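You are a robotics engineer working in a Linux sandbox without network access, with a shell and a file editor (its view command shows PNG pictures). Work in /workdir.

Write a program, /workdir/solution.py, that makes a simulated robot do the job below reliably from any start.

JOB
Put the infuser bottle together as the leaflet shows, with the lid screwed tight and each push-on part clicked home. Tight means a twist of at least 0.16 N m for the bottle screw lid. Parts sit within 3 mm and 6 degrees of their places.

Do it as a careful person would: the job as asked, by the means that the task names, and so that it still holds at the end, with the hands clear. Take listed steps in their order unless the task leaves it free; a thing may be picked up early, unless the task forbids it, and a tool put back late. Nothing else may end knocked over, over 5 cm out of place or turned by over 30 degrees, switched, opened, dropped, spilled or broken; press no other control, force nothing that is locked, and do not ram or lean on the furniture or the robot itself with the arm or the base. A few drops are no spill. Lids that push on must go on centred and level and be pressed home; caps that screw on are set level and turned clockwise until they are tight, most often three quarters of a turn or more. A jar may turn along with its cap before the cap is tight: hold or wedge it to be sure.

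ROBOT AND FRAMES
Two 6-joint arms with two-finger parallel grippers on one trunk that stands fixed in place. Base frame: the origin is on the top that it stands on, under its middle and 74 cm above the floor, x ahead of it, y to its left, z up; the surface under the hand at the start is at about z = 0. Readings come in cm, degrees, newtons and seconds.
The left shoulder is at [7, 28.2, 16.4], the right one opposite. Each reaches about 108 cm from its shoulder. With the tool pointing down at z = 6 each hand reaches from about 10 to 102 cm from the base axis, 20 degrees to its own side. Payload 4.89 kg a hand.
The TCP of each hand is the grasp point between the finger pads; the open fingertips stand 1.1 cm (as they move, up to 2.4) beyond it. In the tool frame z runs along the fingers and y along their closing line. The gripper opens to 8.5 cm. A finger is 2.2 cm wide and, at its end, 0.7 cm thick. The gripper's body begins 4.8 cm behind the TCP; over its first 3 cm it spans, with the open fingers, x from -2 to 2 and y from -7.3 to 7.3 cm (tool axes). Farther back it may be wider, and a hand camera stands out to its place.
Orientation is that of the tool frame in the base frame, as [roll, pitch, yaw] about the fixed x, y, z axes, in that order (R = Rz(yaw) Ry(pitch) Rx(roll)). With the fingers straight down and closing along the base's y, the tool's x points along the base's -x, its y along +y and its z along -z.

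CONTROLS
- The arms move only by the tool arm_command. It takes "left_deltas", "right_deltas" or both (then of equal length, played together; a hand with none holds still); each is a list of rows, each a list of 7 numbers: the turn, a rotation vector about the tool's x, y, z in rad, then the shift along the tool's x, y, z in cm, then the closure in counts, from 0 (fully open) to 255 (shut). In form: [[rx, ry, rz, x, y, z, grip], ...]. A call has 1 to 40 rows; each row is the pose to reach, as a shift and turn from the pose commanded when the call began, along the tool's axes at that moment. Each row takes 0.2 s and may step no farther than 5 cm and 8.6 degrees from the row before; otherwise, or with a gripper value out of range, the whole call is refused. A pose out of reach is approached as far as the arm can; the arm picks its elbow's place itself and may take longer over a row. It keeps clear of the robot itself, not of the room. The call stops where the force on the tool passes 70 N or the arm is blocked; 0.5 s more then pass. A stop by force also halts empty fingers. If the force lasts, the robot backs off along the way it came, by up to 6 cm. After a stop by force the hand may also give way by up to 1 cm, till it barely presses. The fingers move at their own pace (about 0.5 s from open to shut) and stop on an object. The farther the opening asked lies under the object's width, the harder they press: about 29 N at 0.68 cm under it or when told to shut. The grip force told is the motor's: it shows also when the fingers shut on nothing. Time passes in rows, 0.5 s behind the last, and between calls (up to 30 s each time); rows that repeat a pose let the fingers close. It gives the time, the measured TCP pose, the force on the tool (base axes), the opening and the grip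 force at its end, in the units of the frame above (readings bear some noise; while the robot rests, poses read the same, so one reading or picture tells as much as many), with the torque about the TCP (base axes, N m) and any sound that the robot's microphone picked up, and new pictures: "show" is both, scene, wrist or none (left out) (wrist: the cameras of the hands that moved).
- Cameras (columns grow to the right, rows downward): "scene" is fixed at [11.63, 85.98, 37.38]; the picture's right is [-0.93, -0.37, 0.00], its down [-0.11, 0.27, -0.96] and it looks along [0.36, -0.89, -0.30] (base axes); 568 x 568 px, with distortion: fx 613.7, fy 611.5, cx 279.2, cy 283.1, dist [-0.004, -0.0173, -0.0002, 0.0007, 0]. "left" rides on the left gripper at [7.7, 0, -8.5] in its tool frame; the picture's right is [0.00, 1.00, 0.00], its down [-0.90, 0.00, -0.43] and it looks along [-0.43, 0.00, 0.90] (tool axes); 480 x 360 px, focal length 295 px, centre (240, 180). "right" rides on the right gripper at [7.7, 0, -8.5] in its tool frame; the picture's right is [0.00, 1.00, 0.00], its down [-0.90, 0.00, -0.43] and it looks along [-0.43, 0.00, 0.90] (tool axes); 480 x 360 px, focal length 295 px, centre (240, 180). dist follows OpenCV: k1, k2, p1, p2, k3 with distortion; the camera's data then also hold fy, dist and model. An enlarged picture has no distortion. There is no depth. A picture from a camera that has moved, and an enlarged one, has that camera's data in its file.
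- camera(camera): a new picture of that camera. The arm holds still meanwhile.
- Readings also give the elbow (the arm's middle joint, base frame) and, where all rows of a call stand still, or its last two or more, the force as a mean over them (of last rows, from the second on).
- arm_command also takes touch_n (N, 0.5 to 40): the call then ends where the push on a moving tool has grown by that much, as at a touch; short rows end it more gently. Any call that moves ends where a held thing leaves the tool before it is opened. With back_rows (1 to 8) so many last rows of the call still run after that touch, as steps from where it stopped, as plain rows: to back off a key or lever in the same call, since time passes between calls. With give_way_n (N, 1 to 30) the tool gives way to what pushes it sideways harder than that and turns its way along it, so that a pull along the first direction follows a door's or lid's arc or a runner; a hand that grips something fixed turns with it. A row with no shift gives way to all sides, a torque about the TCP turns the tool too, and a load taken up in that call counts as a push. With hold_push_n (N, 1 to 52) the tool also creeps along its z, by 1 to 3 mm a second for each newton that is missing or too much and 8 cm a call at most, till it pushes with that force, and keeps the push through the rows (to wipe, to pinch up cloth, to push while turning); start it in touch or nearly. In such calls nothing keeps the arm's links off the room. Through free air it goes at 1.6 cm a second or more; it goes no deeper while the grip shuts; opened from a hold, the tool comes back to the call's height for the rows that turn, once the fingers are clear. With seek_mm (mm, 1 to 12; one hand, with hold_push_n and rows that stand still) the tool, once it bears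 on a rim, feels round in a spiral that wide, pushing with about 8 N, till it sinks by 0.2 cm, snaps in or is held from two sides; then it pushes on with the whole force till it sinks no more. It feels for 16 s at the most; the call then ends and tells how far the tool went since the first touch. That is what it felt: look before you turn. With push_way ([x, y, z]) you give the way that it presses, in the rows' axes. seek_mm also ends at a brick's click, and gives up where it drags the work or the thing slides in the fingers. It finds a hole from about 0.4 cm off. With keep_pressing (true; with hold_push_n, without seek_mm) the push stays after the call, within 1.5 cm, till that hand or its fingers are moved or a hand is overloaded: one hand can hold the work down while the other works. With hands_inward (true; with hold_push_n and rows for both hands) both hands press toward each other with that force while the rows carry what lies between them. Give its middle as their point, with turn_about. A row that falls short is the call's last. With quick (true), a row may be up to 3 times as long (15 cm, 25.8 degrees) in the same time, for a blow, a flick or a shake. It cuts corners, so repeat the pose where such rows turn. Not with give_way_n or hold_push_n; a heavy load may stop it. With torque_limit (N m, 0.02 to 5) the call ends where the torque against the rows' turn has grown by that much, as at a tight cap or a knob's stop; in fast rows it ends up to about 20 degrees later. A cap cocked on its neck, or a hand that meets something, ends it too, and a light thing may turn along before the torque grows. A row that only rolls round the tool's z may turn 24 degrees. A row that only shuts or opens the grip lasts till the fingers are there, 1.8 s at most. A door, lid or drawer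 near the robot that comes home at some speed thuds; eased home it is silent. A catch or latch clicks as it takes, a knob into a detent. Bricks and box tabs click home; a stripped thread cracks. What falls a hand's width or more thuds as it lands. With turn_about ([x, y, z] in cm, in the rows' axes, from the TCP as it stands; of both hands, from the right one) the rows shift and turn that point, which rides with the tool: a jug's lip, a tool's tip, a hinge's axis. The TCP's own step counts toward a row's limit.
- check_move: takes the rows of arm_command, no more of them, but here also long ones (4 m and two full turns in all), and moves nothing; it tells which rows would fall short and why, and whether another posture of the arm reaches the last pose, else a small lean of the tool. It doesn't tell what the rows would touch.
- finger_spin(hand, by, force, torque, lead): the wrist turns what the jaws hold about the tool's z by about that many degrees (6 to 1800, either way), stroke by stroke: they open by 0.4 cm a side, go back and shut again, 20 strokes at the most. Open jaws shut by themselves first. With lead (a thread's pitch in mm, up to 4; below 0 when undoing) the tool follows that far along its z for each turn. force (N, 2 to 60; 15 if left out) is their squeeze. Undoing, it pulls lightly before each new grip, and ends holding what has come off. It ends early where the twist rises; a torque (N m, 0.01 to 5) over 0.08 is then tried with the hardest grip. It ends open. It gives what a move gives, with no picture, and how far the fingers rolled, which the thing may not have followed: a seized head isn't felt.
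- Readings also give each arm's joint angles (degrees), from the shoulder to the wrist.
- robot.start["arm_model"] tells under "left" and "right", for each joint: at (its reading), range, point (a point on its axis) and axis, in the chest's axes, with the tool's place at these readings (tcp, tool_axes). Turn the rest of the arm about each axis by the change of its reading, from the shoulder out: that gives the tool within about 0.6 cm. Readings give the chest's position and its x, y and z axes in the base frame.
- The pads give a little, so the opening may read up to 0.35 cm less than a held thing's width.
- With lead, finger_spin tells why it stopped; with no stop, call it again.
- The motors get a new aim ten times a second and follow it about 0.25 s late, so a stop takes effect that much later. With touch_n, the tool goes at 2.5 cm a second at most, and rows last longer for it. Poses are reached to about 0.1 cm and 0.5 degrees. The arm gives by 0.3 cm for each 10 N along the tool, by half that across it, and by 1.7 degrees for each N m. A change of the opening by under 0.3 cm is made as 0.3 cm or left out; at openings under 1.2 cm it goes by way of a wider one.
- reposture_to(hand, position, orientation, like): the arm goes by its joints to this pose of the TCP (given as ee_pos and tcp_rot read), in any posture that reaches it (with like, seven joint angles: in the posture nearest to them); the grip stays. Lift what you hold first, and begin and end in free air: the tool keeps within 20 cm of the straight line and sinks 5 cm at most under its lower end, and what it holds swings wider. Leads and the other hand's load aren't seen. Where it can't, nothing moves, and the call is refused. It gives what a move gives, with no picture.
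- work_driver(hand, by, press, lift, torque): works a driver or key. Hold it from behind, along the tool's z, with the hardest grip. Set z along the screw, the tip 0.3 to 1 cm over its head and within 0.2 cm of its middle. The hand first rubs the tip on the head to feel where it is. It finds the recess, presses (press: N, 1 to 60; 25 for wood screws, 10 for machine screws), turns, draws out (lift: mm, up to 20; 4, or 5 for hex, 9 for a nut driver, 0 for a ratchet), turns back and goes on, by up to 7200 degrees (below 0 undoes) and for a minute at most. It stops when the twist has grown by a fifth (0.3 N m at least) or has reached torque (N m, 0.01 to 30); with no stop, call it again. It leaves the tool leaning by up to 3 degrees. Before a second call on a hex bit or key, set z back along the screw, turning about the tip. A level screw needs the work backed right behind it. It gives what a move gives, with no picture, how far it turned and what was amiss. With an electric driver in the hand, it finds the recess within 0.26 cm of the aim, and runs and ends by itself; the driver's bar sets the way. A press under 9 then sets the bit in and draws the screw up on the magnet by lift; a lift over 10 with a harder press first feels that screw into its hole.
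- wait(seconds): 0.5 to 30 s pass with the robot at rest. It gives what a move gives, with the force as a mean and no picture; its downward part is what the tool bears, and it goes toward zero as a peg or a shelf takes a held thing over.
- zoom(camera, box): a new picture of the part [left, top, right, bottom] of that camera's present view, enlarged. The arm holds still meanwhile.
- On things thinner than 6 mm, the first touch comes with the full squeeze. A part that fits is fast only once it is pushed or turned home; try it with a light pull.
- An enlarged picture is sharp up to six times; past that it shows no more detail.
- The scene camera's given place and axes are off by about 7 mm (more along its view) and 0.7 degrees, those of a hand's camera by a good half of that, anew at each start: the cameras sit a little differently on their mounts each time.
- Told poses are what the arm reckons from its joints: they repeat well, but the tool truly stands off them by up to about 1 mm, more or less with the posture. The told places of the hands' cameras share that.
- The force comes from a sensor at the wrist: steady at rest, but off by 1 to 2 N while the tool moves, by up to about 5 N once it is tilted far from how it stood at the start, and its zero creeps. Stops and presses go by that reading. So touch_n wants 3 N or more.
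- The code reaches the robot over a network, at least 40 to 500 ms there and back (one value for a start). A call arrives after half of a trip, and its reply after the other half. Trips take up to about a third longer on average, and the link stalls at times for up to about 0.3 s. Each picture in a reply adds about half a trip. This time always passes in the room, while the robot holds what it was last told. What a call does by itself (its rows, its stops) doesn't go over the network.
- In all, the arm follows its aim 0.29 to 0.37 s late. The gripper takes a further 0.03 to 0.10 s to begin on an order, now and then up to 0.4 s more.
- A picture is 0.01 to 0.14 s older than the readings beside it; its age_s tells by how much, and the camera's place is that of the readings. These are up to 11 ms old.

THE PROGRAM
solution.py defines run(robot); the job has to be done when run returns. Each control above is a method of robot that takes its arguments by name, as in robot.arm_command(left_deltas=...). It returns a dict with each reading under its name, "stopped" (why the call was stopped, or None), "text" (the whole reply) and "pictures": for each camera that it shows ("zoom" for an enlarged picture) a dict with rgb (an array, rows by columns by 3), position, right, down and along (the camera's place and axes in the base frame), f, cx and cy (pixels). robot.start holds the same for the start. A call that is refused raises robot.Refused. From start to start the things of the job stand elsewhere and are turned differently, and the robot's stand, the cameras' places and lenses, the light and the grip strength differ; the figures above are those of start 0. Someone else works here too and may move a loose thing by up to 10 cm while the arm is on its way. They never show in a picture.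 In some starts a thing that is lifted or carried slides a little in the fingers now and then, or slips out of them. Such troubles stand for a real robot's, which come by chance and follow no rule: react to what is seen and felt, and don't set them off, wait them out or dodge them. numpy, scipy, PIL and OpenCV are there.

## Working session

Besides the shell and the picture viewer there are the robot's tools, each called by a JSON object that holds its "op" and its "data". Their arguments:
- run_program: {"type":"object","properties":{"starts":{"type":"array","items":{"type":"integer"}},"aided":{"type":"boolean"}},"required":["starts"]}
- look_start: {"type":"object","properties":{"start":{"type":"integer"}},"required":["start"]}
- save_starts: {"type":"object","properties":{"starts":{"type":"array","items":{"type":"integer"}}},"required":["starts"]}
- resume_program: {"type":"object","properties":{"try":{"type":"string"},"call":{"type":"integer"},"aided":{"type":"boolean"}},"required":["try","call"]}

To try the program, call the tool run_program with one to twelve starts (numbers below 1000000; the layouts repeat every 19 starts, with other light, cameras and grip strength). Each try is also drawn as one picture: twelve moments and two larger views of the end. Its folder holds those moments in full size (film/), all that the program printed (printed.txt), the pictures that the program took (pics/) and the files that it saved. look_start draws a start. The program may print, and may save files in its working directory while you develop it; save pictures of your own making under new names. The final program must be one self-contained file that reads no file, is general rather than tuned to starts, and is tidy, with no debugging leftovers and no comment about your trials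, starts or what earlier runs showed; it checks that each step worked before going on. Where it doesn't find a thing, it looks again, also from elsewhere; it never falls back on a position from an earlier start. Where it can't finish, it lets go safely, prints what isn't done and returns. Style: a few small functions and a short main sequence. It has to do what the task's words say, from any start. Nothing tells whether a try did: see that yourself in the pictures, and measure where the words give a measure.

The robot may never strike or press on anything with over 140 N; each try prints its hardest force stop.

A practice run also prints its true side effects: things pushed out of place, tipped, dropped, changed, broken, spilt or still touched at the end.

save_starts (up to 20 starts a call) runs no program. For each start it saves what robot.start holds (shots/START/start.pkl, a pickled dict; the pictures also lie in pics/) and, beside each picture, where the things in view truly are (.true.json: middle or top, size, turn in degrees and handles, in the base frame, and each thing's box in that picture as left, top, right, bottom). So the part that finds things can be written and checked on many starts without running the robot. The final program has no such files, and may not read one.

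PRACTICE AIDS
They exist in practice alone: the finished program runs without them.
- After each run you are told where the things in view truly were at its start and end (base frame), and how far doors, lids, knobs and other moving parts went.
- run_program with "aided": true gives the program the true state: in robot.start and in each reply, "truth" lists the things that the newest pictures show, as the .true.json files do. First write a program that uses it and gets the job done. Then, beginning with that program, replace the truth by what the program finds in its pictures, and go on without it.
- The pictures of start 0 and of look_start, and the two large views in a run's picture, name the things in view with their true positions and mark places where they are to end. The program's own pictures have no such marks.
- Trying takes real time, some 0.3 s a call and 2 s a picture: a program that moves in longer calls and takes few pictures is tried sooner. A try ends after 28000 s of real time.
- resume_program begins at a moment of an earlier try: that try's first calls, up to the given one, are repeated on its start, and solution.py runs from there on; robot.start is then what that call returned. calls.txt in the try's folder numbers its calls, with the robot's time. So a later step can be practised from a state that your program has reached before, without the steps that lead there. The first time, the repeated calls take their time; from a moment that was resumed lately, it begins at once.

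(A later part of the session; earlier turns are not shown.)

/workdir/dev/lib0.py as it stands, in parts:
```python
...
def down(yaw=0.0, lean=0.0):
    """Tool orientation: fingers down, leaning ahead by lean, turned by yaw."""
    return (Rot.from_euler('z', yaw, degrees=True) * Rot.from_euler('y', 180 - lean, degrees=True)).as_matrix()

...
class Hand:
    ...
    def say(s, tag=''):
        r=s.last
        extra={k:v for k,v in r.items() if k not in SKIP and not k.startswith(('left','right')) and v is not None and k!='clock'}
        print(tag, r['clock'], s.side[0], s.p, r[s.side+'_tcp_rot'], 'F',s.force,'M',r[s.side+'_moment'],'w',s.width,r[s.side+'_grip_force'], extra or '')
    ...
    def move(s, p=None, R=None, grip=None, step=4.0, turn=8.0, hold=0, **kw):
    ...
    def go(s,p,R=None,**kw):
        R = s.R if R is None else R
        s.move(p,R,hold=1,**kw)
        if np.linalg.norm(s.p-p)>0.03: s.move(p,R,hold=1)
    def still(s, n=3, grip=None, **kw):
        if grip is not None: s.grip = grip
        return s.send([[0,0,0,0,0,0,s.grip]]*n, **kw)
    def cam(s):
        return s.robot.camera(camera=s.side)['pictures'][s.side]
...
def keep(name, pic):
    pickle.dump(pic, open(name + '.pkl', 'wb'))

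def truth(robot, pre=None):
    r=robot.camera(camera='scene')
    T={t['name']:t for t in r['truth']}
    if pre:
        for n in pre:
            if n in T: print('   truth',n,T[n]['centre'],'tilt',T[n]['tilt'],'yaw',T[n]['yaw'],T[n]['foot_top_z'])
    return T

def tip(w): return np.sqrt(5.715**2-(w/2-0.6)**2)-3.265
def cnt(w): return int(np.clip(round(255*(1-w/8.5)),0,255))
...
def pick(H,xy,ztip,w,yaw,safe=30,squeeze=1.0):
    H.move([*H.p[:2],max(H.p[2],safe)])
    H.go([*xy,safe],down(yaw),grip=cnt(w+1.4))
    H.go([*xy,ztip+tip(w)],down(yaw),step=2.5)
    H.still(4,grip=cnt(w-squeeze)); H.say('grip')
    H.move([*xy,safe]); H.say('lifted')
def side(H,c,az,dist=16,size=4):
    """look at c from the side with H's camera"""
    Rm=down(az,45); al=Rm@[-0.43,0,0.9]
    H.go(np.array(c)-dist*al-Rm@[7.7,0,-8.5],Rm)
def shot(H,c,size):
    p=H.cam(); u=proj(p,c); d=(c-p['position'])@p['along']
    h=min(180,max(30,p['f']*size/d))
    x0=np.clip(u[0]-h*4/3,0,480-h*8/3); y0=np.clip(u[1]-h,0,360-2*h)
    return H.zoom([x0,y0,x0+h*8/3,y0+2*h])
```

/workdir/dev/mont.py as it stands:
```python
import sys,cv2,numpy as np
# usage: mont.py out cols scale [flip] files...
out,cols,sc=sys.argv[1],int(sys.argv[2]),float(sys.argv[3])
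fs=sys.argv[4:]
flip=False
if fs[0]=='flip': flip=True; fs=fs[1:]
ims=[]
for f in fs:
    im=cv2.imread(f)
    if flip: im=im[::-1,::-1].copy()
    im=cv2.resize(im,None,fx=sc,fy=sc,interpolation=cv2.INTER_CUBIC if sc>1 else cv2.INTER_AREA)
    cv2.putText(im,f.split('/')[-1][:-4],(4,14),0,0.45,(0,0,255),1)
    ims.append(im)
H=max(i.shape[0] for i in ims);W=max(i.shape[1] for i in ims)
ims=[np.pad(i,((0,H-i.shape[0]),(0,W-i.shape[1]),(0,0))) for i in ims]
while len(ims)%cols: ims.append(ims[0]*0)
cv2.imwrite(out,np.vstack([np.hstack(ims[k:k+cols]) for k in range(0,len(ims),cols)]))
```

{"op": "run_program", "data": {"starts": [10], "aided": true}}

```text
start 10: the program ran to its end; ended at 72 s after 52 calls; force stops 0; side effects: none; picture: runs/006_start10/film.png
truly, at the start (base frame, cm): grip sleeve middle [32.0, 10.9, 3.4], turned -156.0 degrees; carry loop middle [24.0, 22.2, 2.0], turned -90.0 degrees; infuser basket middle [31.8, 26.9, 5.8], turned -99.0 degrees; ice stick middle [44.7, -0.6, 4.8], turned 112.0 degrees; seal ring middle [24.0, -18.0, 2.0], turned -90.0 degrees; bottle body middle [41.0, 15.0, 8.4], turned -90.0 degrees; ice stick stopper middle [38.6, -33.2, 1.9], turned -101.0 degrees; strainer middle [32.5, -18.0, 2.6], turned -90.0 degrees; bottle screw lid middle [38.4, -1.1, 3.3], turned 70.0 degrees; drinking spout middle [18.8, -21.6, 2.3], turned 60.0 degrees; spout cap middle [31.5, -26.7, 2.1], turned 47.0 degrees; bottle leaflet middle [59.8, -6.0, 13.3], turned -90.0 degrees; purple stock tumbler middle [63.0, -52.5, 4.5], turned 90.0 degrees; red stock tumbler middle [62.5, -61.0, 4.5], turned 90.0 degrees; bottle work board middle [32.5, -6.0, 1.1], turned -90.0 degrees; yellow stock tumbler middle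 [63.5, 40.5, 4.5], turned 90.0 degrees
truly, at the end (base frame, cm): grip sleeve middle [31.3, 7.8, 3.4], turned -157.0 degrees; carry loop middle [24.0, 22.2, 2.0], turned -90.0 degrees; infuser basket middle [31.8, 26.9, 5.8], turned -99.0 degrees; ice stick middle [44.7, -0.6, 4.8], turned 112.0 degrees; seal ring middle [24.0, -18.0, 2.0], turned -90.0 degrees; bottle body middle [28.7, -6.2, 8.8], turned -90.0 degrees; ice stick stopper middle [38.6, -33.2, 1.9], turned -101.0 degrees; strainer middle [32.5, -18.0, 2.6], turned -90.0 degrees; bottle screw lid middle [38.4, -1.1, 3.3], turned 70.0 degrees; drinking spout middle [18.8, -21.6, 2.3], turned 60.0 degrees; spout cap middle [31.5, -26.7, 2.1], turned 47.0 degrees; bottle boot middle [28.7, -6.2, 2.1], turned -90.0 degrees; bottle work board middle [32.5, -6.0, 1.1], turned -90.0 degrees; bottle leaflet middle [59.8, -6.0, 13.3], turned -90.0 degrees; purple stock tumbler middle [63.0, -52.5, 4.5], turned 90.0 degrees; red stock tumbler middle [62.5, -61.0, 4.5], turned 90.0 degrees
9, 3.3]
push32 34.6 l [28.69 -6.15 16.27] [-179.9, 0.7, 135.4] F [-2.2  0.8 32.6] M [0.0, 0.04, 0.01] w 4.44 26.5 
   truth bottle body [28.7, -6.1, 8.8] tilt 0 yaw -90.0 [1.3, 16.3]
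   truth bottle boot [28.7, -6.1, 2.1] tilt 0 yaw -90.0 [0.8, 3.3]
clock: 34.6
left_ee_pos: [28.69, -6.15, 16.27]
left_tcp_rot: [-179.9, 0.7, 135.4]
left_wrist_force: [-2.2, 0.8, 32.6]
left_mean force: [-1.57, 0.94, 28.85]
left_moment: [0.0, 0.04, 0.01]
left_width: 4.44
left_grip_force: 26.5
left_joint angles: [50.1, 8.7, 0.0, 108.8, 118.2, 89.9, 5.6]
left_elbow: [9.6, 36.58, 58.41]
right_ee_pos: [35.0, -40.0, 29.99]
right_tcp_rot: [-180.0, 0.0, 180.0]
right_wrist_force: [-0.1, 0.4, 0.1]
right_mean force: [0.13, 0.18, -0.07]
right_moment: [-0.05, -0.02, 0.01]
right_width: 8.52
right_grip_force: 0.1
right_joint angles: [-23.5, -33.3, 0.0, 120.0, 86.7, 90.0, -23.5]
right_elbow: [-15.11, -32.1, 51.89]
left joints allow a turn about the tool's z of: [180.0, -170.0]
chest position: [0.0, 0.01, 16.41]
chest axes: [[1.0, 0.0, 0.0003], [0.0, 1.0, -0.0001], [-0.0003, 0.0001, 1.0]]
open 37.2 l [28.69 -6.16 16.31] [-179.9, 0.7, 135.4] F [-0.1  0.3  0.2] M [-0.06, -0.02, 0.0] w 6.48 0.0 
   truth bottle body [28.7, -6.1, 8.8] tilt 0 yaw -90.0 [1.3, 16.3]
   truth bottle boot [28.7, -6.1, 2.1] tilt 0 yaw -90.0 [0.9, 3.3]
grip 48.2 l [32.01 10.91  6.6 ] [179.9, -0.1, 135.0] F [-0.7  0.   0.9] M [-0.01, -0.07, 0.01] w 5.04 1.1 
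lifted 50.0 l [31.98 10.95 29.93] [179.8, 0.0, 135.0] F [-0.2  0.2 -1.5] M [-0.02, -0.03, 0.0] w 5.07 0.9 
z0 6.712452928664275
touch 63.4 l [28.51 -6.02 15.85] [-179.8, 0.2, 134.9] F [ 0.1  0.3 -0.6] M [-0.02, 0.0, 0.0] w 5.07 1.9 {'stopped': "stopped in row 36 (left hand): the force on the tool changed by as much as was asked; the commanded pose now lies on the row's line, as far along as the tool got", 'stopped in row 36 (left hand)': "the force on the tool changed by as much as was asked; the commanded pose now lies on the row's line, as far along as the tool got"}
   truth bottle body [28.7, -6.2, 8.8] tilt 0 yaw -90.0 [1.3, 16.3]
   truth bottle boot [28.7, -6.2, 2.1] tilt 0 yaw -90.0 [0.9, 3.3]
   truth grip sleeve [31.3, 7.8, 3.4] tilt 0 yaw -157.0 [0.9, 5.9]
open 65.2 l [28.51 -6.03 15.85] [-179.8, 0.2, 134.9] F [-0.1  0.  -0.2] M [0.0, -0.01, 0.0] w 7.56 0.1 
   truth bottle body [28.7, -6.2, 8.8] tilt 0 yaw -90.0 [1.3, 16.3]
   truth bottle boot [28.7, -6.2, 2.1] tilt 0 yaw -90.0 [0.9, 3.3]
   truth grip sleeve [31.3, 7.8, 3.4] tilt 0 yaw -157.0 [0.9, 5.9]
```

```bash
cd /workdir; grep -v '^left\|^right\|^chest' runs/006_start10/printed.txt | head -24 | cut -c1-330; python3 dev/mont.py tmp/a.png 3 1 flip $(ls runs/006_start10/pics/*{left,zoom}.png | grep -v 000_)
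```

```text
grip 12.9 l [40.99 15.03 16.28] [179.9, 0.0, 135.4] F [-0.2  0.4  1.1] M [-0.02, -0.07, 0.02] w 4.44 26.3 
lifted 14.2 l [40.99 15.06 27.93] [-180.0, -0.1, 135.4] F [-0.1 -0.2 -1.3] M [0.04, -0.01, -0.01] w 4.44 27.0 
z0 16.215586191275527
touch 24.9 l [28.55 -6.03 16.8 ] [179.8, 0.1, 134.9] F [-0.5 -0.1  1. ] M [0.02, -0.06, 0.01] w 4.44 26.5 {'stopped': "stopped in row 21 (left hand): the force on the tool changed by as much as was asked; the commanded pose now lies on the row's line, as far along as the tool got", 'stopped in row 21 (left hand)': "the force on 
clock: 24.9
stopped in row 21 (left hand): the force on the tool changed by as much as was asked; the commanded pose now lies on the row's line, as far along as the tool got
   truth bottle body [28.6, -6.1, 8.9] tilt 0 yaw -90.0 [1.4, 16.4]
   truth bottle boot [28.6, -6.1, 2.1] tilt 0 yaw -90.0 [0.9, 3.3]
push8 27.4 l [28.58 -6.05 16.78] [179.8, 0.1, 134.9] F [-0.6  0.5  7.3] M [0.07, -0.02, 0.0] w 4.44 26.1 
   truth bottle body [28.6, -6.1, 8.9] tilt 0 yaw -90.0 [1.4, 16.4]
   truth bottle boot [28.6, -6.1, 2.1] tilt 0 yaw -90.0 [0.9, 3.3]
push16 29.8 l [28.57 -6.04 16.76] [179.9, 0.4, 135.4] F [ 0.5  0.4 14. ] M [0.07, 0.01, 0.01] w 4.44 26.4 
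   truth bottle body [28.6, -6.1, 8.9] tilt 0 yaw -90.0 [1.4, 16.4]
   truth bottle boot [28.6, -6.1, 2.1] tilt 0 yaw -90.0 [0.9, 3.3]
push24 32.2 l [28.6  -6.05 16.65] [179.9, 0.5, 135.4] F [-1.   0.4 23.1] M [0.11, -0.05, 0.01] w 4.44 27.1 {'heard': 'snap'}
   truth bottle body [28.6, -6.1, 8.8] tilt 0 yaw -90.0 [1.3, 16.3]
   truth bottle boot [28.6, -6.1, 2.1] tilt 0 yaw -90.0 [0.9, 3.3]
push32 34.6 l [28.69 -6.15 16.27] [-179.9, 0.7, 135.4] F [-2.2  0.8 32.6] M [0.0, 0.04, 0.01] w 4.44 26.5 
   truth bottle body [28.7, -6.1, 8.8] tilt 0 yaw -90.0 [1.3, 16.3]
   truth bottle boot [28.7, -6.1, 2.1] tilt 0 yaw -90.0 [0.8, 3.3]
clock: 34.6
open 37.2 l [28.69 -6.16 16.31] [-179.9, 0.7, 135.4] F [-0.1  0.3  0.2] M [-0.06, -0.02, 0.0] w 6.48 0.0 
   truth bottle body [28.7, -6.1, 8.8] tilt 0 yaw -90.0 [1.3, 16.3]
   truth bottle boot [28.7, -6.1, 2.1] tilt 0 yaw -90.0 [0.9, 3.3]
```

View /workdir/tmp/a.png

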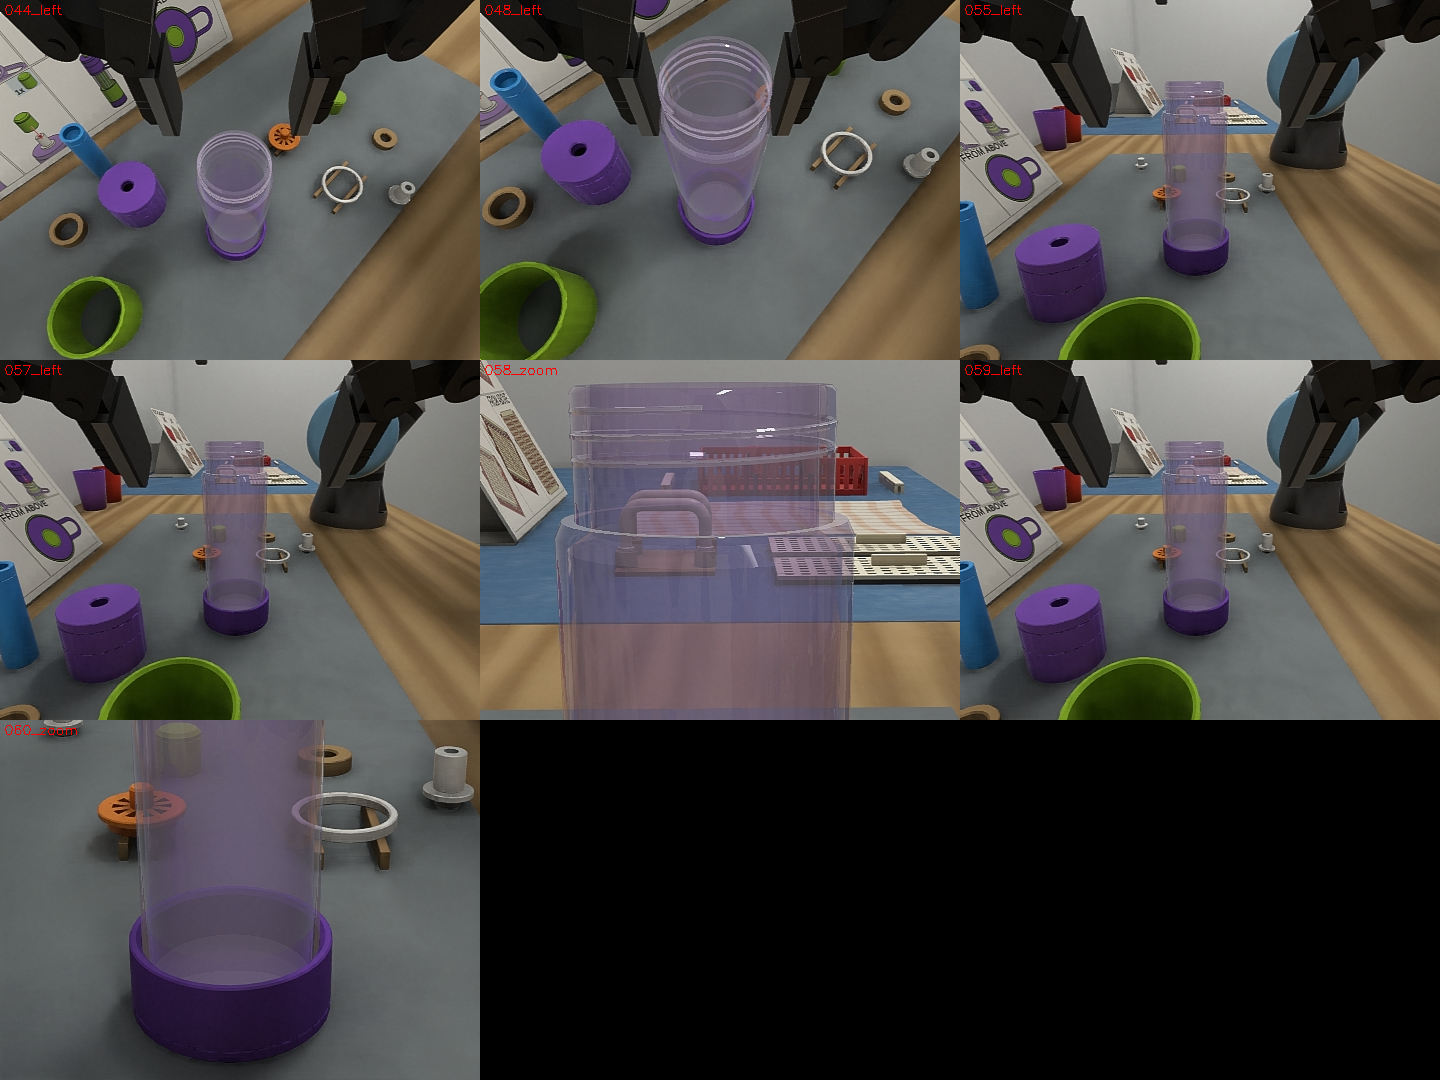

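```bash
cd /workdir; sed -i "s/extra={k:v for k,v in r.items() if k not in SKIP and not k.startswith(('left','right')) and v is not None and k!='clock'}/extra={k:str(v)[:150] for k,v in r.items() if k not in SKIP and not k.startswith(('left','right','stopped in')) and v is not None and k!='clock'}/" dev/lib0.py; cat dev/lib0.py > solution.py; cat >> solution.py <<'EOF'
def run(robot):
    L, R = Hand(robot,'left'), Hand(robot,'right')
    B=np.array([28.7,-6.2])
    L.move([30,12,30]); L.move([30,10,30],down(-45))
    T=truth(robot)
    pick(L,T['grip sleeve']['centre'][:2],4.8,6.0,-45,safe=30)
    z0=4.8+tip(L.width); print('z0',z0)
    L.go([*B,30],down(-45)); 
    L.go([*B,z0+15.8],down(-45)); L.cam()
    r=L.move([*B,z0+5],step=0.2,touch_n=4); L.say('touch')
    truth(robot,['bottle body','bottle boot','grip sleeve']); L.cam()
    L.still(3,grip=cnt(7.5)); L.say('open'); L.move([*B,30])
    truth(robot,['bottle body','bottle boot','grip sleeve'])
    L.move([*(B+[0,10]),30])
    side(L,[*B,9],-90,24); L.cam(); keep('body_b',shot(L,np.array([*B,5]),5))
EOF
```

```text
(no output)
```

{"op": "resume_program", "data": {"try": "runs/006_start10", "call": 52, "aided": true}}

```text
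start 10: the program ran to its end; ended at 108 s after 26 calls; force stops 0; side effects: none; picture: runs/007_start10/film.png
truly, at the start (base frame, cm): grip sleeve middle [32.0, 10.9, 3.4], turned -156.0 degrees; carry loop middle [24.0, 22.2, 2.0], turned -90.0 degrees; infuser basket middle [31.8, 26.9, 5.8], turned -99.0 degrees; ice stick middle [44.7, -0.6, 4.8], turned 112.0 degrees; seal ring middle [24.0, -18.0, 2.0], turned -90.0 degrees; bottle body middle [41.0, 15.0, 8.4], turned -90.0 degrees; ice stick stopper middle [38.6, -33.2, 1.9], turned -101.0 degrees; strainer middle [32.5, -18.0, 2.6], turned -90.0 degrees; bottle screw lid middle [38.4, -1.1, 3.3], turned 70.0 degrees; drinking spout middle [18.8, -21.6, 2.3], turned 60.0 degrees; spout cap middle [31.5, -26.7, 2.1], turned 47.0 degrees; bottle leaflet middle [59.8, -6.0, 13.3], turned -90.0 degrees; purple stock tumbler middle [63.0, -52.5, 4.5], turned 90.0 degrees; red stock tumbler middle [62.5, -61.0, 4.5], turned 90.0 degrees; bottle work board middle [32.5, -6.0, 1.1], turned -90.0 degrees; yellow stock tumbler middle [63.5, 40.5, 4.5], turned 90.0 degrees
truly, at the end (base frame, cm): grip sleeve middle [31.0, 7.8, 3.4], turned -158.0 degrees; carry loop middle [24.0, 22.2, 2.0], turned -90.0 degrees; infuser basket middle [31.8, 26.9, 5.8], turned -99.0 degrees; ice stick middle [44.7, -0.6, 4.8], turned 112.0 degrees; seal ring middle [24.0, -18.0, 2.0], turned -90.0 degrees; bottle body middle [28.7, -6.2, 8.8], turned -90.0 degrees; ice stick stopper middle [38.6, -33.2, 1.9], turned -101.0 degrees; strainer middle [32.5, -18.0, 2.6], turned -90.0 degrees; bottle screw lid middle [38.4, -1.1, 3.3], turned 70.0 degrees; drinking spout middle [18.8, -21.6,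 2.3], turned 60.0 degrees; spout cap middle [31.5, -26.7, 2.1], turned 47.0 degrees; bottle boot middle [28.7, -6.2, 2.1], turned -90.0 degrees; bottle work board middle [32.5, -6.0, 1.1], turned -90.0 degrees; bottle leaflet middle [59.8, -6.0, 13.3], turned -90.0 degrees; purple stock tumbler middle [63.0, -52.5, 4.5], turned 90.0 degrees; red stock tumbler middle [62.5, -61.0, 4.5], turned 90.0 degrees
grip 85.0 l [31.31  7.77  6.76] [-179.9, -0.2, 134.9] F [ 0.1  0.3 -0.3] M [-0.05, 0.0, 0.0] w 5.07 0.9 
lifted 86.9 l [31.17  7.85 29.98] [-179.9, -0.1, 134.8] F [ 0.1  0.2 -0.7] M [-0.03, 0.01, -0.01] w 5.04 1.2 
z0 6.917826859559947
touch 99.2 l [28.76 -6.22 15.75] [-179.9, 0.0, 134.8] F [0.  0.3 0.1] M [-0.04, -0.01, 0.02] w 5.13 3.1 {'stopped': "stopped in row 38 (left hand): the force on the tool changed by as much as was asked; the commanded pose now lies on the row's line, as far along as t"}
   truth bottle body [28.7, -6.2, 8.9] tilt 0 yaw -90.0 [1.4, 16.4]
   truth bottle boot [28.7, -6.2, 2.1] tilt 0 yaw -90.0 [0.9, 3.4]
   truth grip sleeve [31.0, 7.8, 3.4] tilt 0 yaw -158.0 [0.9, 5.9]
open 101.0 l [28.75 -6.21 15.86] [-179.9, 0.0, 134.8] F [0.3 0.2 0. ] M [-0.03, 0.04, 0.01] w 7.53 0.1 
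   truth bottle body [28.7, -6.2, 8.8] tilt 0 yaw -90.0 [1.3, 16.3]
   truth bottle boot [28.7, -6.2, 2.1] tilt 0 yaw -90.0 [0.9, 3.3]
   truth grip sleeve [31.0, 7.8, 3.4] tilt 0 yaw -158.0 [0.9, 5.9]
```

```bash
cd /workdir; cat dev/lib0.py > solution.py; cat >> solution.py <<'EOF'
def run(robot):
    L, R = Hand(robot,'left'), Hand(robot,'right')
    L.move([30,12,30]); L.move([30,10,30],down(-45))
    T=truth(robot)
    xy=T['grip sleeve']['centre'][:2]
    L.go([*xy,16],down(-45),grip=cnt(7.4)); L.cam()
    L.go([*xy,3.8+tip(6)],down(-45)); L.cam()
    for w in (6.2,5.8,5.4,5.0,4.5,4.0,3.4):
        L.still(4,grip=cnt(w)); L.say(f'w{w}'); L.cam()
    L.move(L.p+[0,0,3]); L.say(); L.cam(); truth(robot,['grip sleeve'])
    L.move(L.p-[0,0,3])
    L.still(4,grip=cnt(7.4)); L.cam(); truth(robot,['grip sleeve'])
EOF
```

```text
(no output)
```

{"op": "resume_program", "data": {"try": "runs/006_start10", "call": 52, "aided": true}}

```text
start 10: the program ran to its end; ended at 98 s after 30 calls; force stops 0; side effects: none; picture: runs/008_start10/film.png
truly, at the start (base frame, cm): grip sleeve middle [32.0, 10.9, 3.4], turned -156.0 degrees; carry loop middle [24.0, 22.2, 2.0], turned -90.0 degrees; infuser basket middle [31.8, 26.9, 5.8], turned -99.0 degrees; ice stick middle [44.7, -0.6, 4.8], turned 112.0 degrees; seal ring middle [24.0, -18.0, 2.0], turned -90.0 degrees; bottle body middle [41.0, 15.0, 8.4], turned -90.0 degrees; ice stick stopper middle [38.6, -33.2, 1.9], turned -101.0 degrees; strainer middle [32.5, -18.0, 2.6], turned -90.0 degrees; bottle screw lid middle [38.4, -1.1, 3.3], turned 70.0 degrees; drinking spout middle [18.8, -21.6, 2.3], turned 60.0 degrees; spout cap middle [31.5, -26.7, 2.1], turned 47.0 degrees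; bottle leaflet middle [59.8, -6.0, 13.3], turned -90.0 degrees; purple stock tumbler middle [63.0, -52.5, 4.5], turned 90.0 degrees; red stock tumbler middle [62.5, -61.0, 4.5], turned 90.0 degrees; bottle work board middle [32.5, -6.0, 1.1], turned -90.0 degrees; yellow stock tumbler middle [63.5, 40.5, 4.5], turned 90.0 degrees
truly, at the end (base frame, cm): grip sleeve middle [31.3, 7.8, 3.4], turned -158.0 degrees; carry loop middle [24.0, 22.2, 2.0], turned -90.0 degrees; ice stick middle [44.7, -0.6, 4.8], turned 112.0 degrees; seal ring middle [24.0, -18.0, 2.0], turned -90.0 degrees; bottle body middle [28.7, -6.2, 8.8], turned -90.0 degrees; ice stick stopper middle [38.6, -33.2, 1.9], turned -101.0 degrees; strainer middle [32.5, -18.0, 2.6], turned -90.0 degrees; bottle screw lid middle [38.4, -1.1, 3.3], turned 70.0 degrees; drinking spout middle [18.8, -21.6, 2.3], turned 60.0 degrees; spout cap middle [31.5, -26.7, 2.1], turned 47.0 degrees; bottle boot middle [28.7, -6.2, 2.1], turned -90.0 degrees; bottle work board middle [32.5, -6.0, 1.1], turned -90.0 degrees; bottle leaflet middle [59.8, -6.0, 13.3], turned -90.0 degrees; purple stock tumbler middle [63.0, -52.5, 4.5], turned 90.0 degrees; red stock tumbler middle [62.5, -61.0, 4.5], turned 90.0 degrees
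w6.2 83.6 l [31.3   7.83  5.66] [-179.9, -0.1, 134.9] F [0.3 0.1 0. ] M [-0.01, 0.03, 0.0] w 6.21 0.1 
w5.8 85.2 l [31.3   7.83  5.66] [-179.9, -0.1, 134.9] F [ 0.5  0.2 -0.3] M [-0.03, 0.07, 0.01] w 5.85 1.0 
w5.4 87.0 l [31.29  7.83  5.68] [-179.9, -0.1, 134.9] F [ 0.4  0.1 -0.3] M [-0.01, 0.05, 0.01] w 5.31 1.8 
w5.0 88.6 l [31.29  7.83  5.69] [-179.9, -0.1, 134.9] F [0.4 0.5 0.1] M [-0.06, 0.03, 0.01] w 5.07 1.2 
w4.5 91.1 l [31.28  7.82  5.75] [-179.9, -0.1, 134.9] F [0.  0.4 1.2] M [-0.02, 0.03, 0.0] w 4.41 1.7 
w4.0 92.9 l [31.28  7.82  5.76] [-179.9, -0.1, 134.9] F [-0.3  0.7  3.3] M [-0.01, 0.02, 0.01] w 3.99 2.9 
w3.4 93.8 l [31.27  7.82  5.76] [-179.9, -0.2, 135.0] F [-0.5  0.4  2.5] M [-0.03, 0.02, 0.03] w 3.6 5.1 {'stopped': 'stopped in row 1 (left hand): the held thing left the tool; the commanded pose is now the measured one'}
 94.8 l [31.26  7.85  8.81] [-179.9, -0.1, 134.9] F [ 0.   0.3 -0.8] M [-0.03, -0.01, 0.0] w 3.57 4.6 
   truth grip sleeve [31.3, 7.8, 6.4] tilt 0 yaw -158.0 [3.9, 8.9]
   truth grip sleeve [31.3, 7.8, 3.4] tilt 0 yaw -158.0 [0.9, 5.9]
```

```bash
cd /workdir; python3 dev/mont.py tmp/a.png 4 0.8 flip $(ls runs/008_start10/pics/*left.png | grep -v 000_)
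```

```text
(no output)
```

View /workdir/tmp/a.png

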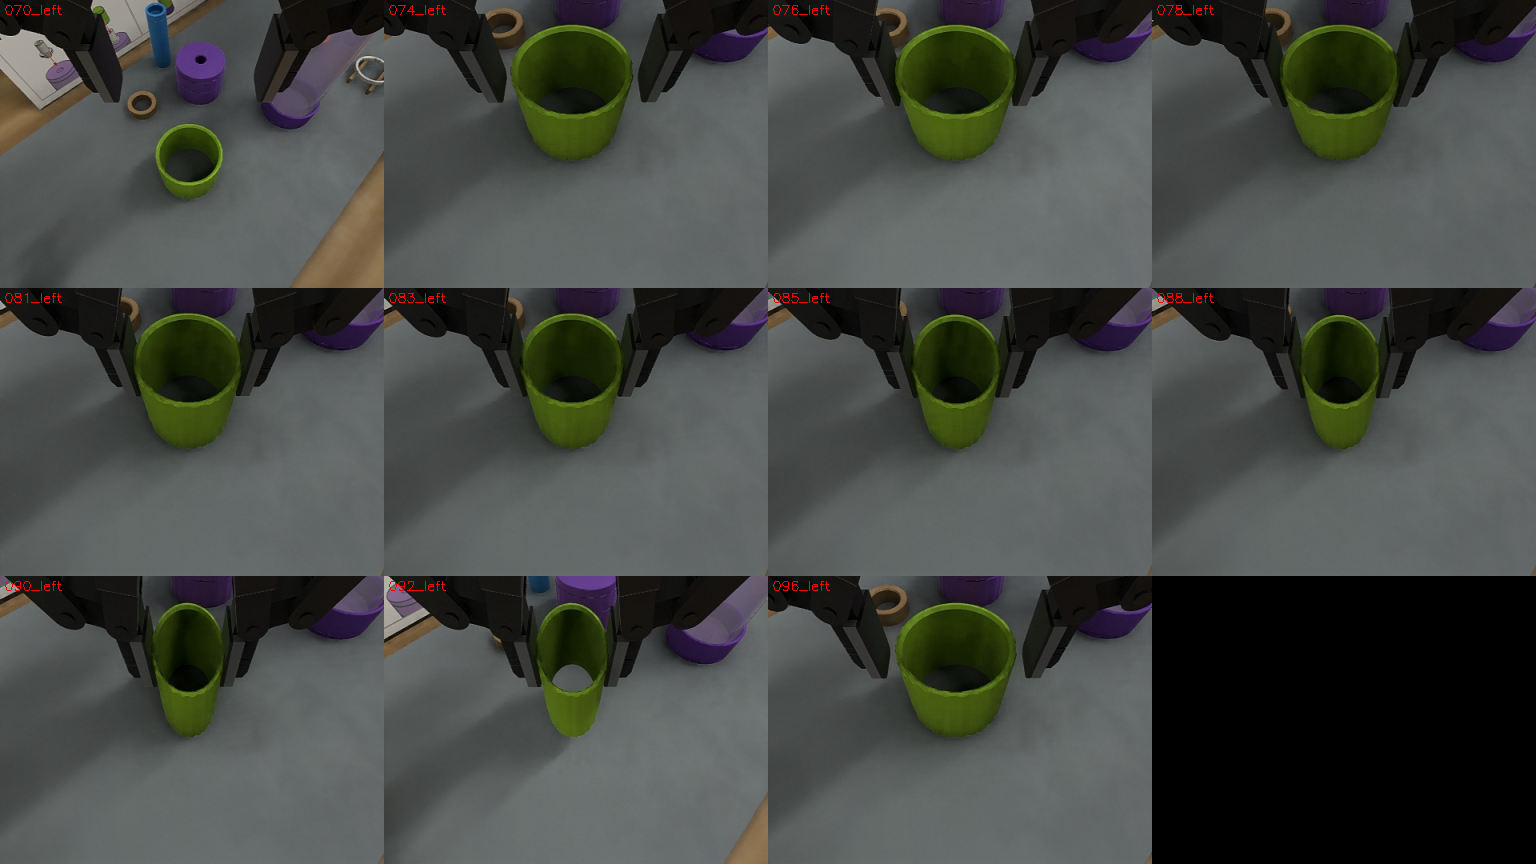

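```bash
cd /workdir; cat dev/lib0.py > solution.py; cat >> solution.py <<'EOF'
def run(robot):
    L, R = Hand(robot,'left'), Hand(robot,'right')
    B=np.array([28.7,-6.2])
    L.move([30,12,30]); L.move([30,10,30],down(-45))
    T=truth(robot)
    off=(down(-45)@[0,2.72,0])[:2]
    pick(L,np.array(T['grip sleeve']['centre'][:2])+off,4.6,0.55,-45,safe=30)
    L.cam();truth(robot,['grip sleeve'])
    z0=4.6+tip(L.width); print('z0',z0)
    L.go([*(B+off),30],down(-45)); 
    L.go([*(B+off),z0+15.8],down(-45)); L.cam();truth(robot,['grip sleeve'])
    r=L.move([*(B+off),z0+10],step=0.2,touch_n=4); L.say('touch')
    truth(robot,['bottle body','bottle boot','grip sleeve']); L.cam()
    L.move(L.p+[0,0,0.15])
    L.still(3,grip=cnt(1.6)); L.say('open'); L.move([*L.p[:2],30])
    truth(robot,['bottle body','bottle boot','grip sleeve'])
    L.move([*(B+[0,10]),30])
    side(L,[*B,9],-90,24); L.cam(); keep('body_b',shot(L,np.array([*B,5]),5))
EOF
```

```text
(no output)
```

{"op": "resume_program", "data": {"try": "runs/006_start10", "call": 52, "aided": true}}

```text
start 10: the program ran to its end; ended at 107 s after 31 calls; force stops 0; side effects: none; picture: runs/009_start10/film.png
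truly, at the start (base frame, cm): grip sleeve middle [32.0, 10.9, 3.4], turned -156.0 degrees; carry loop middle [24.0, 22.2, 2.0], turned -90.0 degrees; infuser basket middle [31.8, 26.9, 5.8], turned -99.0 degrees; ice stick middle [44.7, -0.6, 4.8], turned 112.0 degrees; seal ring middle [24.0, -18.0, 2.0], turned -90.0 degrees; bottle body middle [41.0, 15.0, 8.4], turned -90.0 degrees; ice stick stopper middle [38.6, -33.2, 1.9], turned -101.0 degrees; strainer middle [32.5, -18.0, 2.6], turned -90.0 degrees; bottle screw lid middle [38.4, -1.1, 3.3], turned 70.0 degrees; drinking spout middle [18.8, -21.6, 2.3], turned 60.0 degrees; spout cap middle [31.5, -26.7, 2.1], turned 47.0 degrees; bottle leaflet middle [59.8, -6.0, 13.3], turned -90.0 degrees; purple stock tumbler middle [63.0, -52.5, 4.5], turned 90.0 degrees; red stock tumbler middle [62.5, -61.0, 4.5], turned 90.0 degrees; bottle work board middle [32.5, -6.0, 1.1], turned -90.0 degrees; yellow stock tumbler middle [63.5, 40.5, 4.5], turned 90.0 degrees
truly, at the end (base frame, cm): grip sleeve middle [28.7, -6.2, 5.8], turned -162.0 degrees; carry loop middle [24.0, 22.2, 2.0], turned -90.0 degrees; infuser basket middle [31.8, 26.9, 5.8], turned -99.0 degrees; ice stick middle [44.7, -0.6, 4.8], turned 112.0 degrees; seal ring middle [24.0, -18.0, 2.0], turned -90.0 degrees; bottle body middle [28.7, -6.2, 8.8], turned -90.0 degrees; ice stick stopper middle [38.6, -33.2, 1.9], turned -101.0 degrees; strainer middle [32.5, -18.0, 2.6], turned -90.0 degrees; bottle screw lid middle [38.4, -1.1, 3.3], turned 70.0 degrees; drinking spout middle [18.8, -21.6, 2.3], turned 60.0 degrees; spout cap middle [31.5, -26.7, 2.1], turned 47.0 degrees; bottle boot middle [28.7, -6.2, 2.1], turned -90.0 degrees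; bottle work board middle [32.5, -6.0, 1.1], turned -90.0 degrees; bottle leaflet middle [59.8, -6.0, 13.3], turned -90.0 degrees; purple stock tumbler middle [63.0, -52.5, 4.5], turned 90.0 degrees; red stock tumbler middle [62.5, -61.0, 4.5], turned 90.0 degrees
grip 85.3 l [33.29  9.66  7.12] [179.9, 0.4, 134.9] F [0.1 0.7 0.1] M [-0.05, -0.05, 0.01] w 0.57 26.5 
lifted 87.2 l [33.27  9.67 29.94] [179.9, 0.3, 134.9] F [ 0.2  0.  -0.7] M [0.0, 0.0, 0.01] w 0.57 26.1 
   truth grip sleeve [31.4, 7.8, 26.2] tilt 0 yaw -155.0 [23.7, 28.8]
z0 7.041312294293048
   truth grip sleeve [28.7, -6.2, 19.1] tilt 0 yaw -155.0 [16.6, 21.6]
touch 98.1 l [30.59 -4.26 18.71] [-179.7, 0.2, 135.4] F [-0.2  0.4  0.8] M [-0.02, -0.02, 0.01] w 0.57 26.7 {'stopped': "stopped in row 23 (left hand): the force on the tool changed by as much as was asked; the commanded pose now lies on the row's line, as far along as t"}
   truth bottle body [28.7, -6.2, 8.8] tilt 0 yaw -90.0 [1.3, 16.3]
   truth bottle boot [28.7, -6.2, 2.1] tilt 0 yaw -90.0 [0.9, 3.3]
   truth grip sleeve [28.7, -6.2, 15.0] tilt 0 yaw -155.0 [12.5, 17.5]
open 100.7 l [30.6  -4.28 18.88] [-179.7, 0.2, 135.4] F [ 0.2 -0.1  0.1] M [0.01, 0.02, 0.02] w 1.59 0.0 
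   truth bottle body [28.7, -6.2, 8.8] tilt 0 yaw -90.0 [1.3, 16.3]
   truth bottle boot [28.7, -6.2, 2.1] tilt 0 yaw -90.0 [0.9, 3.3]
   truth grip sleeve [28.7, -6.2, 5.8] tilt 0 yaw -162.0 [3.3, 8.3]
```

```bash
cd /workdir; python3 dev/mont.py tmp/a.png 3 0.9 flip $(ls runs/009_start10/pics/*{left,zoom}.png | grep -v 000_)
```

```text
(no output)
```

View /workdir/tmp/a.png

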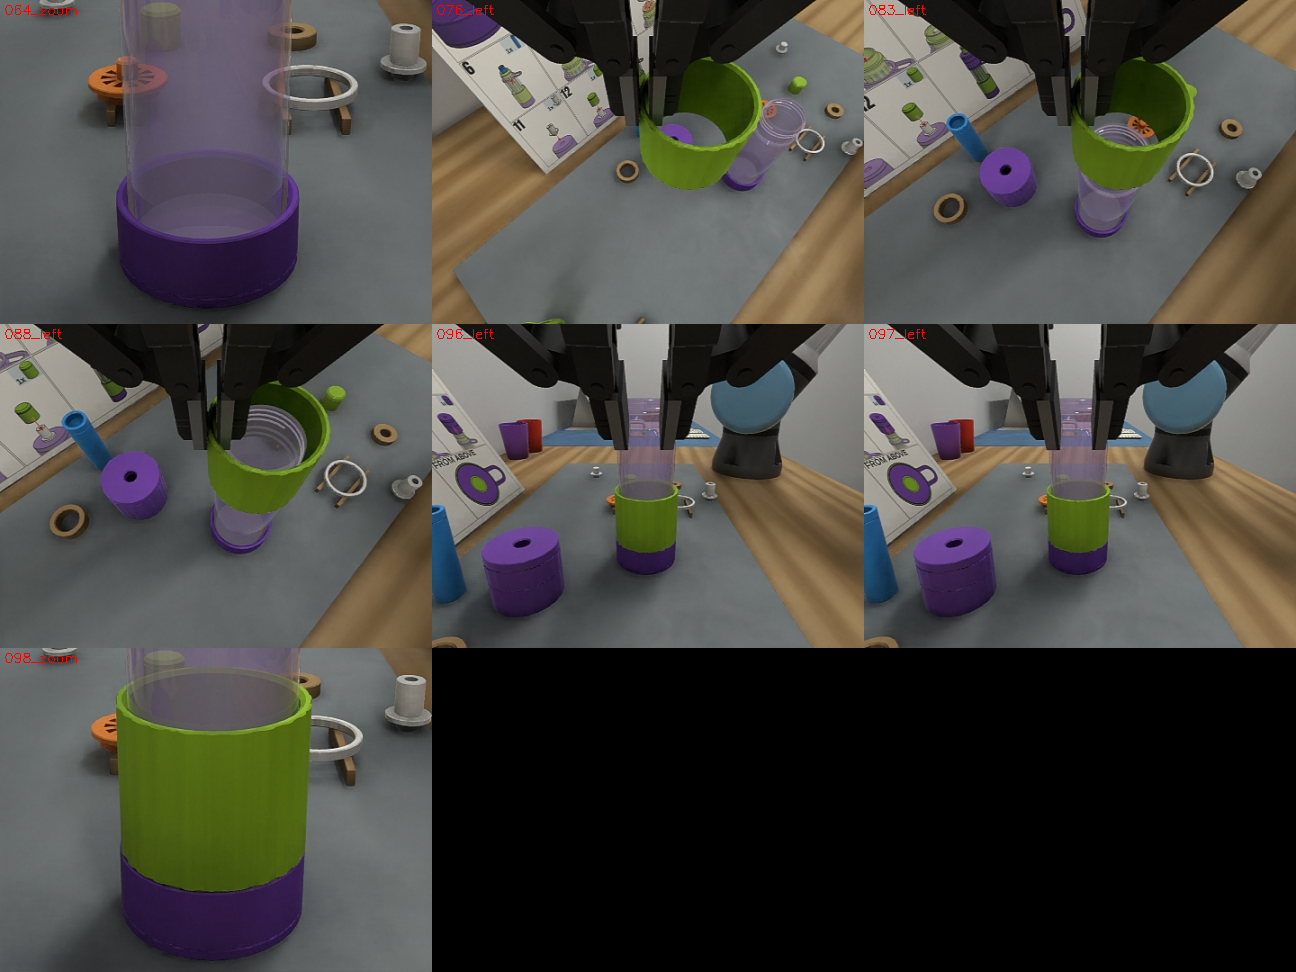

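```bash
cd /workdir; cat dev/lib0.py > solution.py; cat >> solution.py <<'EOF'
def top(H,c,yaw,size=3,h=14):
    Rm=down(yaw,-8); H.go(np.array(c)+[0,0,h]-Rm@[7.7,0,-8.5],Rm); return shot(H,np.array(c),size)
def run(robot):
    L, R = Hand(robot,'left'), Hand(robot,'right')
    B=np.array([28.7,-6.2])
    L.move([28,12,30]); L.move([28,10,30],down(-90))
    pick(L,[24,23.7],1.45,5.6,-90,safe=24)
    L.cam();truth(robot,['carry loop'])
    z0=1.45+tip(L.width)-1.6; print('z0',z0)
    L.go([*B,24],down(-90)); L.go([*B,z0+16.8],down(-90)); L.cam()
    L.move([*B,z0+13],step=0.2,touch_n=4); L.say('touch');truth(robot,['carry loop','bottle body'])
    for F in (10,20):
        r=L.still(8,hold_push_n=F); L.say(f'push{F}')
        truth(robot,['carry loop'])
    L.still(3,grip=cnt(7)); L.say('open'); L.move([*L.p[:2],30]); truth(robot,['carry loop','bottle body'])
    keep('basket_top',top(L,[31.8,26.9,10.6],-90))
    pick(L,[31.8,26.9],9.75,3.7,-90,safe=30)
    z0=9.75+tip(L.width)-0.9
    L.go([*B,30],down(-90)); L.cam()
    L.go([*B,z0+16.8],down(-90)); L.cam()
    L.move([*B,z0+6],step=0.25,touch_n=4); L.say('touch');
    if not L.last['stopped']: L.move([*B,z0+6],step=0.25,touch_n=4); L.say('touch');
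    truth(robot,['infuser basket','bottle body'])
    for F in (10,20,26):
        r=L.still(8,hold_push_n=F); L.say(f'push{F}')
        truth(robot,['infuser basket'])
    L.still(3,grip=cnt(5)); L.say('open'); L.move([*L.p[:2],30]); truth(robot,['infuser basket','bottle body'])
    pick(L,[44.7,-0.6],7.6,2.2,-45,safe=30)
    z0=7.6+tip(L.width)-0.9
    L.go([*B,30],down(-90)); L.cam()
    L.go([*B,17.8+tip(2.2)],down(-90),step=1); L.cam(); L.say()
    truth(robot,['ice stick'])
    L.still(3,grip=cnt(3)); L.say('open'); L.move([*L.p[:2],30]); truth(robot,['ice stick','infuser basket'])
    keep('stick_in',top(L,[*B,17.5],-90))
    L.move([*(B+[0,10]),30])
    side(L,[*B,12],-90,20); L.cam(); keep('body_b',shot(L,np.array([*B,15]),3)); shot(L,np.array([*B,9]),3)
EOF
```

```text
(no output)
```

{"op": "resume_program", "data": {"try": "runs/009_start10", "call": 83, "aided": true}}

```text
start 10: the program ran to its end; ended at 211 s after 82 calls; force stops 0; side effects: none; picture: runs/010_start10/film.png
truly, at the start (base frame, cm): grip sleeve middle [32.0, 10.9, 3.4], turned -156.0 degrees; carry loop middle [24.0, 22.2, 2.0], turned -90.0 degrees; infuser basket middle [31.8, 26.9, 5.8], turned -99.0 degrees; ice stick middle [44.7, -0.6, 4.8], turned 112.0 degrees; seal ring middle [24.0, -18.0, 2.0], turned -90.0 degrees; bottle body middle [41.0, 15.0, 8.4], turned -90.0 degrees; ice stick stopper middle [38.6, -33.2, 1.9], turned -101.0 degrees; strainer middle [32.5, -18.0, 2.6], turned -90.0 degrees; bottle screw lid middle [38.4, -1.1, 3.3], turned 70.0 degrees; drinking spout middle [18.8, -21.6, 2.3], turned 60.0 degrees; spout cap middle [31.5, -26.7, 2.1], turned 47.0 degrees; bottle leaflet middle [59.8, -6.0, 13.3], turned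 -90.0 degrees; purple stock tumbler middle [63.0, -52.5, 4.5], turned 90.0 degrees; red stock tumbler middle [62.5, -61.0, 4.5], turned 90.0 degrees; bottle work board middle [32.5, -6.0, 1.1], turned -90.0 degrees; yellow stock tumbler middle [63.5, 40.5, 4.5], turned 90.0 degrees
truly, at the end (base frame, cm): grip sleeve middle [28.8, -6.3, 5.8], turned -162.0 degrees; carry loop middle [28.8, -7.8, 14.4], turned -89.0 degrees; infuser basket middle [28.7, -6.3, 12.7], turned -98.0 degrees; ice stick middle [28.3, -6.4, 12.1], turned 62.0 degrees; seal ring middle [24.0, -18.0, 2.0], turned -90.0 degrees; bottle body middle [28.8, -6.3, 8.8], turned -90.0 degrees; ice stick stopper middle [38.6, -33.2, 1.9], turned -101.0 degrees; strainer middle [32.5, -18.0, 2.6], turned -90.0 degrees; bottle screw lid middle [38.4, -1.1, 3.3], turned 70.0 degrees; drinking spout middle [18.8, -21.6, 2.3], turned 60.0 degrees; spout cap middle [31.5, -26.7, 2.1], turned 47.0 degrees; bottle boot middle [28.8, -6.3, 2.1], turned -90.0 degrees; bottle work board middle [32.5, -6.0, 1.1], turned -90.0 degrees; bottle leaflet middle [59.8, -6.0, 13.3], turned -90.0 degrees; purple stock tumbler middle [63.0, -52.5, 4.5], turned 90.0 degrees; red stock tumbler middle [62.5, -61.0, 4.5], turned 90.0 degrees
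.4] tilt 0 yaw -90.0 [14.0, 14.8]
push20 137.2 l [28.78 -6.36 15.25] [180.0, 0.2, 89.8] F [-0.7  1.7 15.7] M [-0.05, -0.04, 0.01] w 5.55 24.0 
   truth carry loop [28.8, -7.9, 14.4] tilt 0 yaw -90.0 [14.0, 14.8]
open 139.2 l [28.77 -6.35 15.28] [180.0, 0.2, 89.8] F [-0.3  0.2  0.3] M [-0.02, -0.04, 0.01] w 7.08 0.1 
   truth carry loop [28.8, -7.7, 14.4] tilt 0 yaw -89.0 [14.0, 14.8]
   truth bottle body [28.7, -6.2, 8.8] tilt 0 yaw -90.0 [1.3, 16.3]
grip 153.9 l [31.81 26.86 12.07] [180.0, 0.4, 90.2] F [0.  0.2 0.8] M [-0.05, 0.01, 0.01] w 3.63 25.3 
lifted 155.6 l [31.88 26.87 30.02] [180.0, 0.4, 90.2] F [ 0.  -0.3 -1. ] M [0.04, -0.01, 0.0] w 3.63 24.5 
touch 170.1 l [28.7  -6.22 18.91] [-179.9, 0.1, 90.2] F [ 0.  -0.2  0.9] M [0.04, -0.02, 0.01] w 3.63 25.0 {'stopped': "stopped in row 39 (left hand): the force on the tool changed by as much as was asked; the commanded pose now lies on the row's line, as far along as t"}
   truth infuser basket [28.7, -6.2, 12.7] tilt 0 yaw -101.0 [7.8, 17.5]
   truth bottle body [28.7, -6.2, 8.8] tilt 0 yaw -90.0 [1.3, 16.3]
push10 172.6 l [28.74 -6.31 18.9 ] [-179.9, 0.0, 90.2] F [-0.9  0.8  9.5] M [0.14, 0.06, 0.01] w 3.63 24.9 
   truth infuser basket [28.8, -6.3, 12.7] tilt 0 yaw -101.0 [7.8, 17.5]
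push20 175.0 l [28.73 -6.34 18.88] [-180.0, 0.3, 90.2] F [-0.8  1.1 20.5] M [0.04, 0.06, 0.01] w 3.63 25.2 
   truth infuser basket [28.8, -6.3, 12.6] tilt 0 yaw -101.0 [7.8, 17.5]
push26 177.4 l [28.73 -6.36 18.84] [179.9, 0.4, 90.2] F [-0.9  1.4 27.3] M [0.06, 0.08, 0.01] w 3.63 25.0 
   truth infuser basket [28.8, -6.4, 12.6] tilt 0 yaw -101.0 [7.8, 17.5]
open 179.9 l [28.73 -6.36 18.88] [179.9, 0.4, 90.2] F [-0.1  0.1 -0.3] M [0.0, -0.02, 0.0] w 5.07 0.0 
   truth infuser basket [28.8, -6.4, 12.7] tilt 0 yaw -101.0 [7.8, 17.5]
   truth bottle body [28.8, -6.3, 8.8] tilt 0 yaw -90.0 [1.3, 16.3]
grip 190.7 l [44.7  -0.68 10.07] [-180.0, -0.4, 135.3] F [-0.1  0.5  1.1] M [-0.1, -0.03, 0.02] w 2.19 25.4 
lifted 192.4 l [44.58 -0.54 29.95] [-180.0, -0.5, 135.3] F [-0.3 -0.1 -0.5] M [0.02, -0.07, 0.0] w 2.19 25.5 
 199.7 l [28.73 -6.18 20.27] [-179.8, -0.1, 89.8] F [ 0.   0.3 -0.6] M [-0.05, 0.0, 0.02] w 2.19 25.1 
   truth ice stick [28.8, -6.1, 15.0] tilt 0 yaw 67.0 [11.1, 18.8]
open 201.4 l [28.73 -6.18 20.27] [-179.8, -0.1, 89.8] F [-0.1  0.4 -0.2] M [-0.06, -0.01, 0.02] w 2.97 0.0 
   truth ice stick [28.3, -6.4, 12.1] tilt 0 yaw 62.0 [8.2, 15.9]
   truth infuser basket [28.7, -6.3, 12.7] tilt 0 yaw -98.0 [7.8, 17.5]
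```

```bash
cd /workdir; head -12 runs/010_start10/printed.txt | cut -c1-200; python3 dev/mont.py tmp/a.png 4 0.9 flip $(ls runs/010_start10/pics/*{left,zoom}.png | grep -v 000_ | tail -15)
```

```text
grip 120.0 l [23.95 23.72  3.45] [179.6, 0.4, 89.8] F [0.1 0.  1.4] M [0.02, 0.0, 0.01] w 5.61 23.8 
lifted 121.8 l [24.04 23.67 23.98] [179.6, 0.4, 89.8] F [-0.1  0.  -0.3] M [0.0, -0.03, 0.01] w 5.61 24.6 
   truth carry loop [24.1, 22.1, 22.5] tilt 0 yaw -90.0 [22.1, 22.9]
z0 1.857494665715651
touch 132.3 l [28.81 -6.21 15.9 ] [-179.9, 0.0, 89.8] F [-0.5  0.3  1.2] M [-0.04, -0.08, 0.01] w 5.61 24.7 {'stopped': "stopped in row 17 (left hand): the force on the tool changed by as much as was 
   truth carry loop [28.8, -7.8, 14.4] tilt 1 yaw -90.0 [14.0, 14.9]
   truth bottle body [28.7, -6.2, 8.8] tilt 0 yaw -90.0 [1.3, 16.4]
push10 134.7 l [28.79 -6.25 15.85] [179.8, 0.2, 89.8] F [-0.2  0.9 11.3] M [-0.04, -0.11, 0.01] w 5.61 24.4 
   truth carry loop [28.8, -7.8, 14.4] tilt 0 yaw -90.0 [14.0, 14.8]
push20 137.2 l [28.78 -6.36 15.25] [180.0, 0.2, 89.8] F [-0.7  1.7 15.7] M [-0.05, -0.04, 0.01] w 5.55 24.0 
   truth carry loop [28.8, -7.9, 14.4] tilt 0 yaw -90.0 [14.0, 14.8]
open 139.2 l [28.77 -6.35 15.28] [180.0, 0.2, 89.8] F [-0.3  0.2  0.3] M [-0.02, -0.04, 0.01] w 7.08 0.1 
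```

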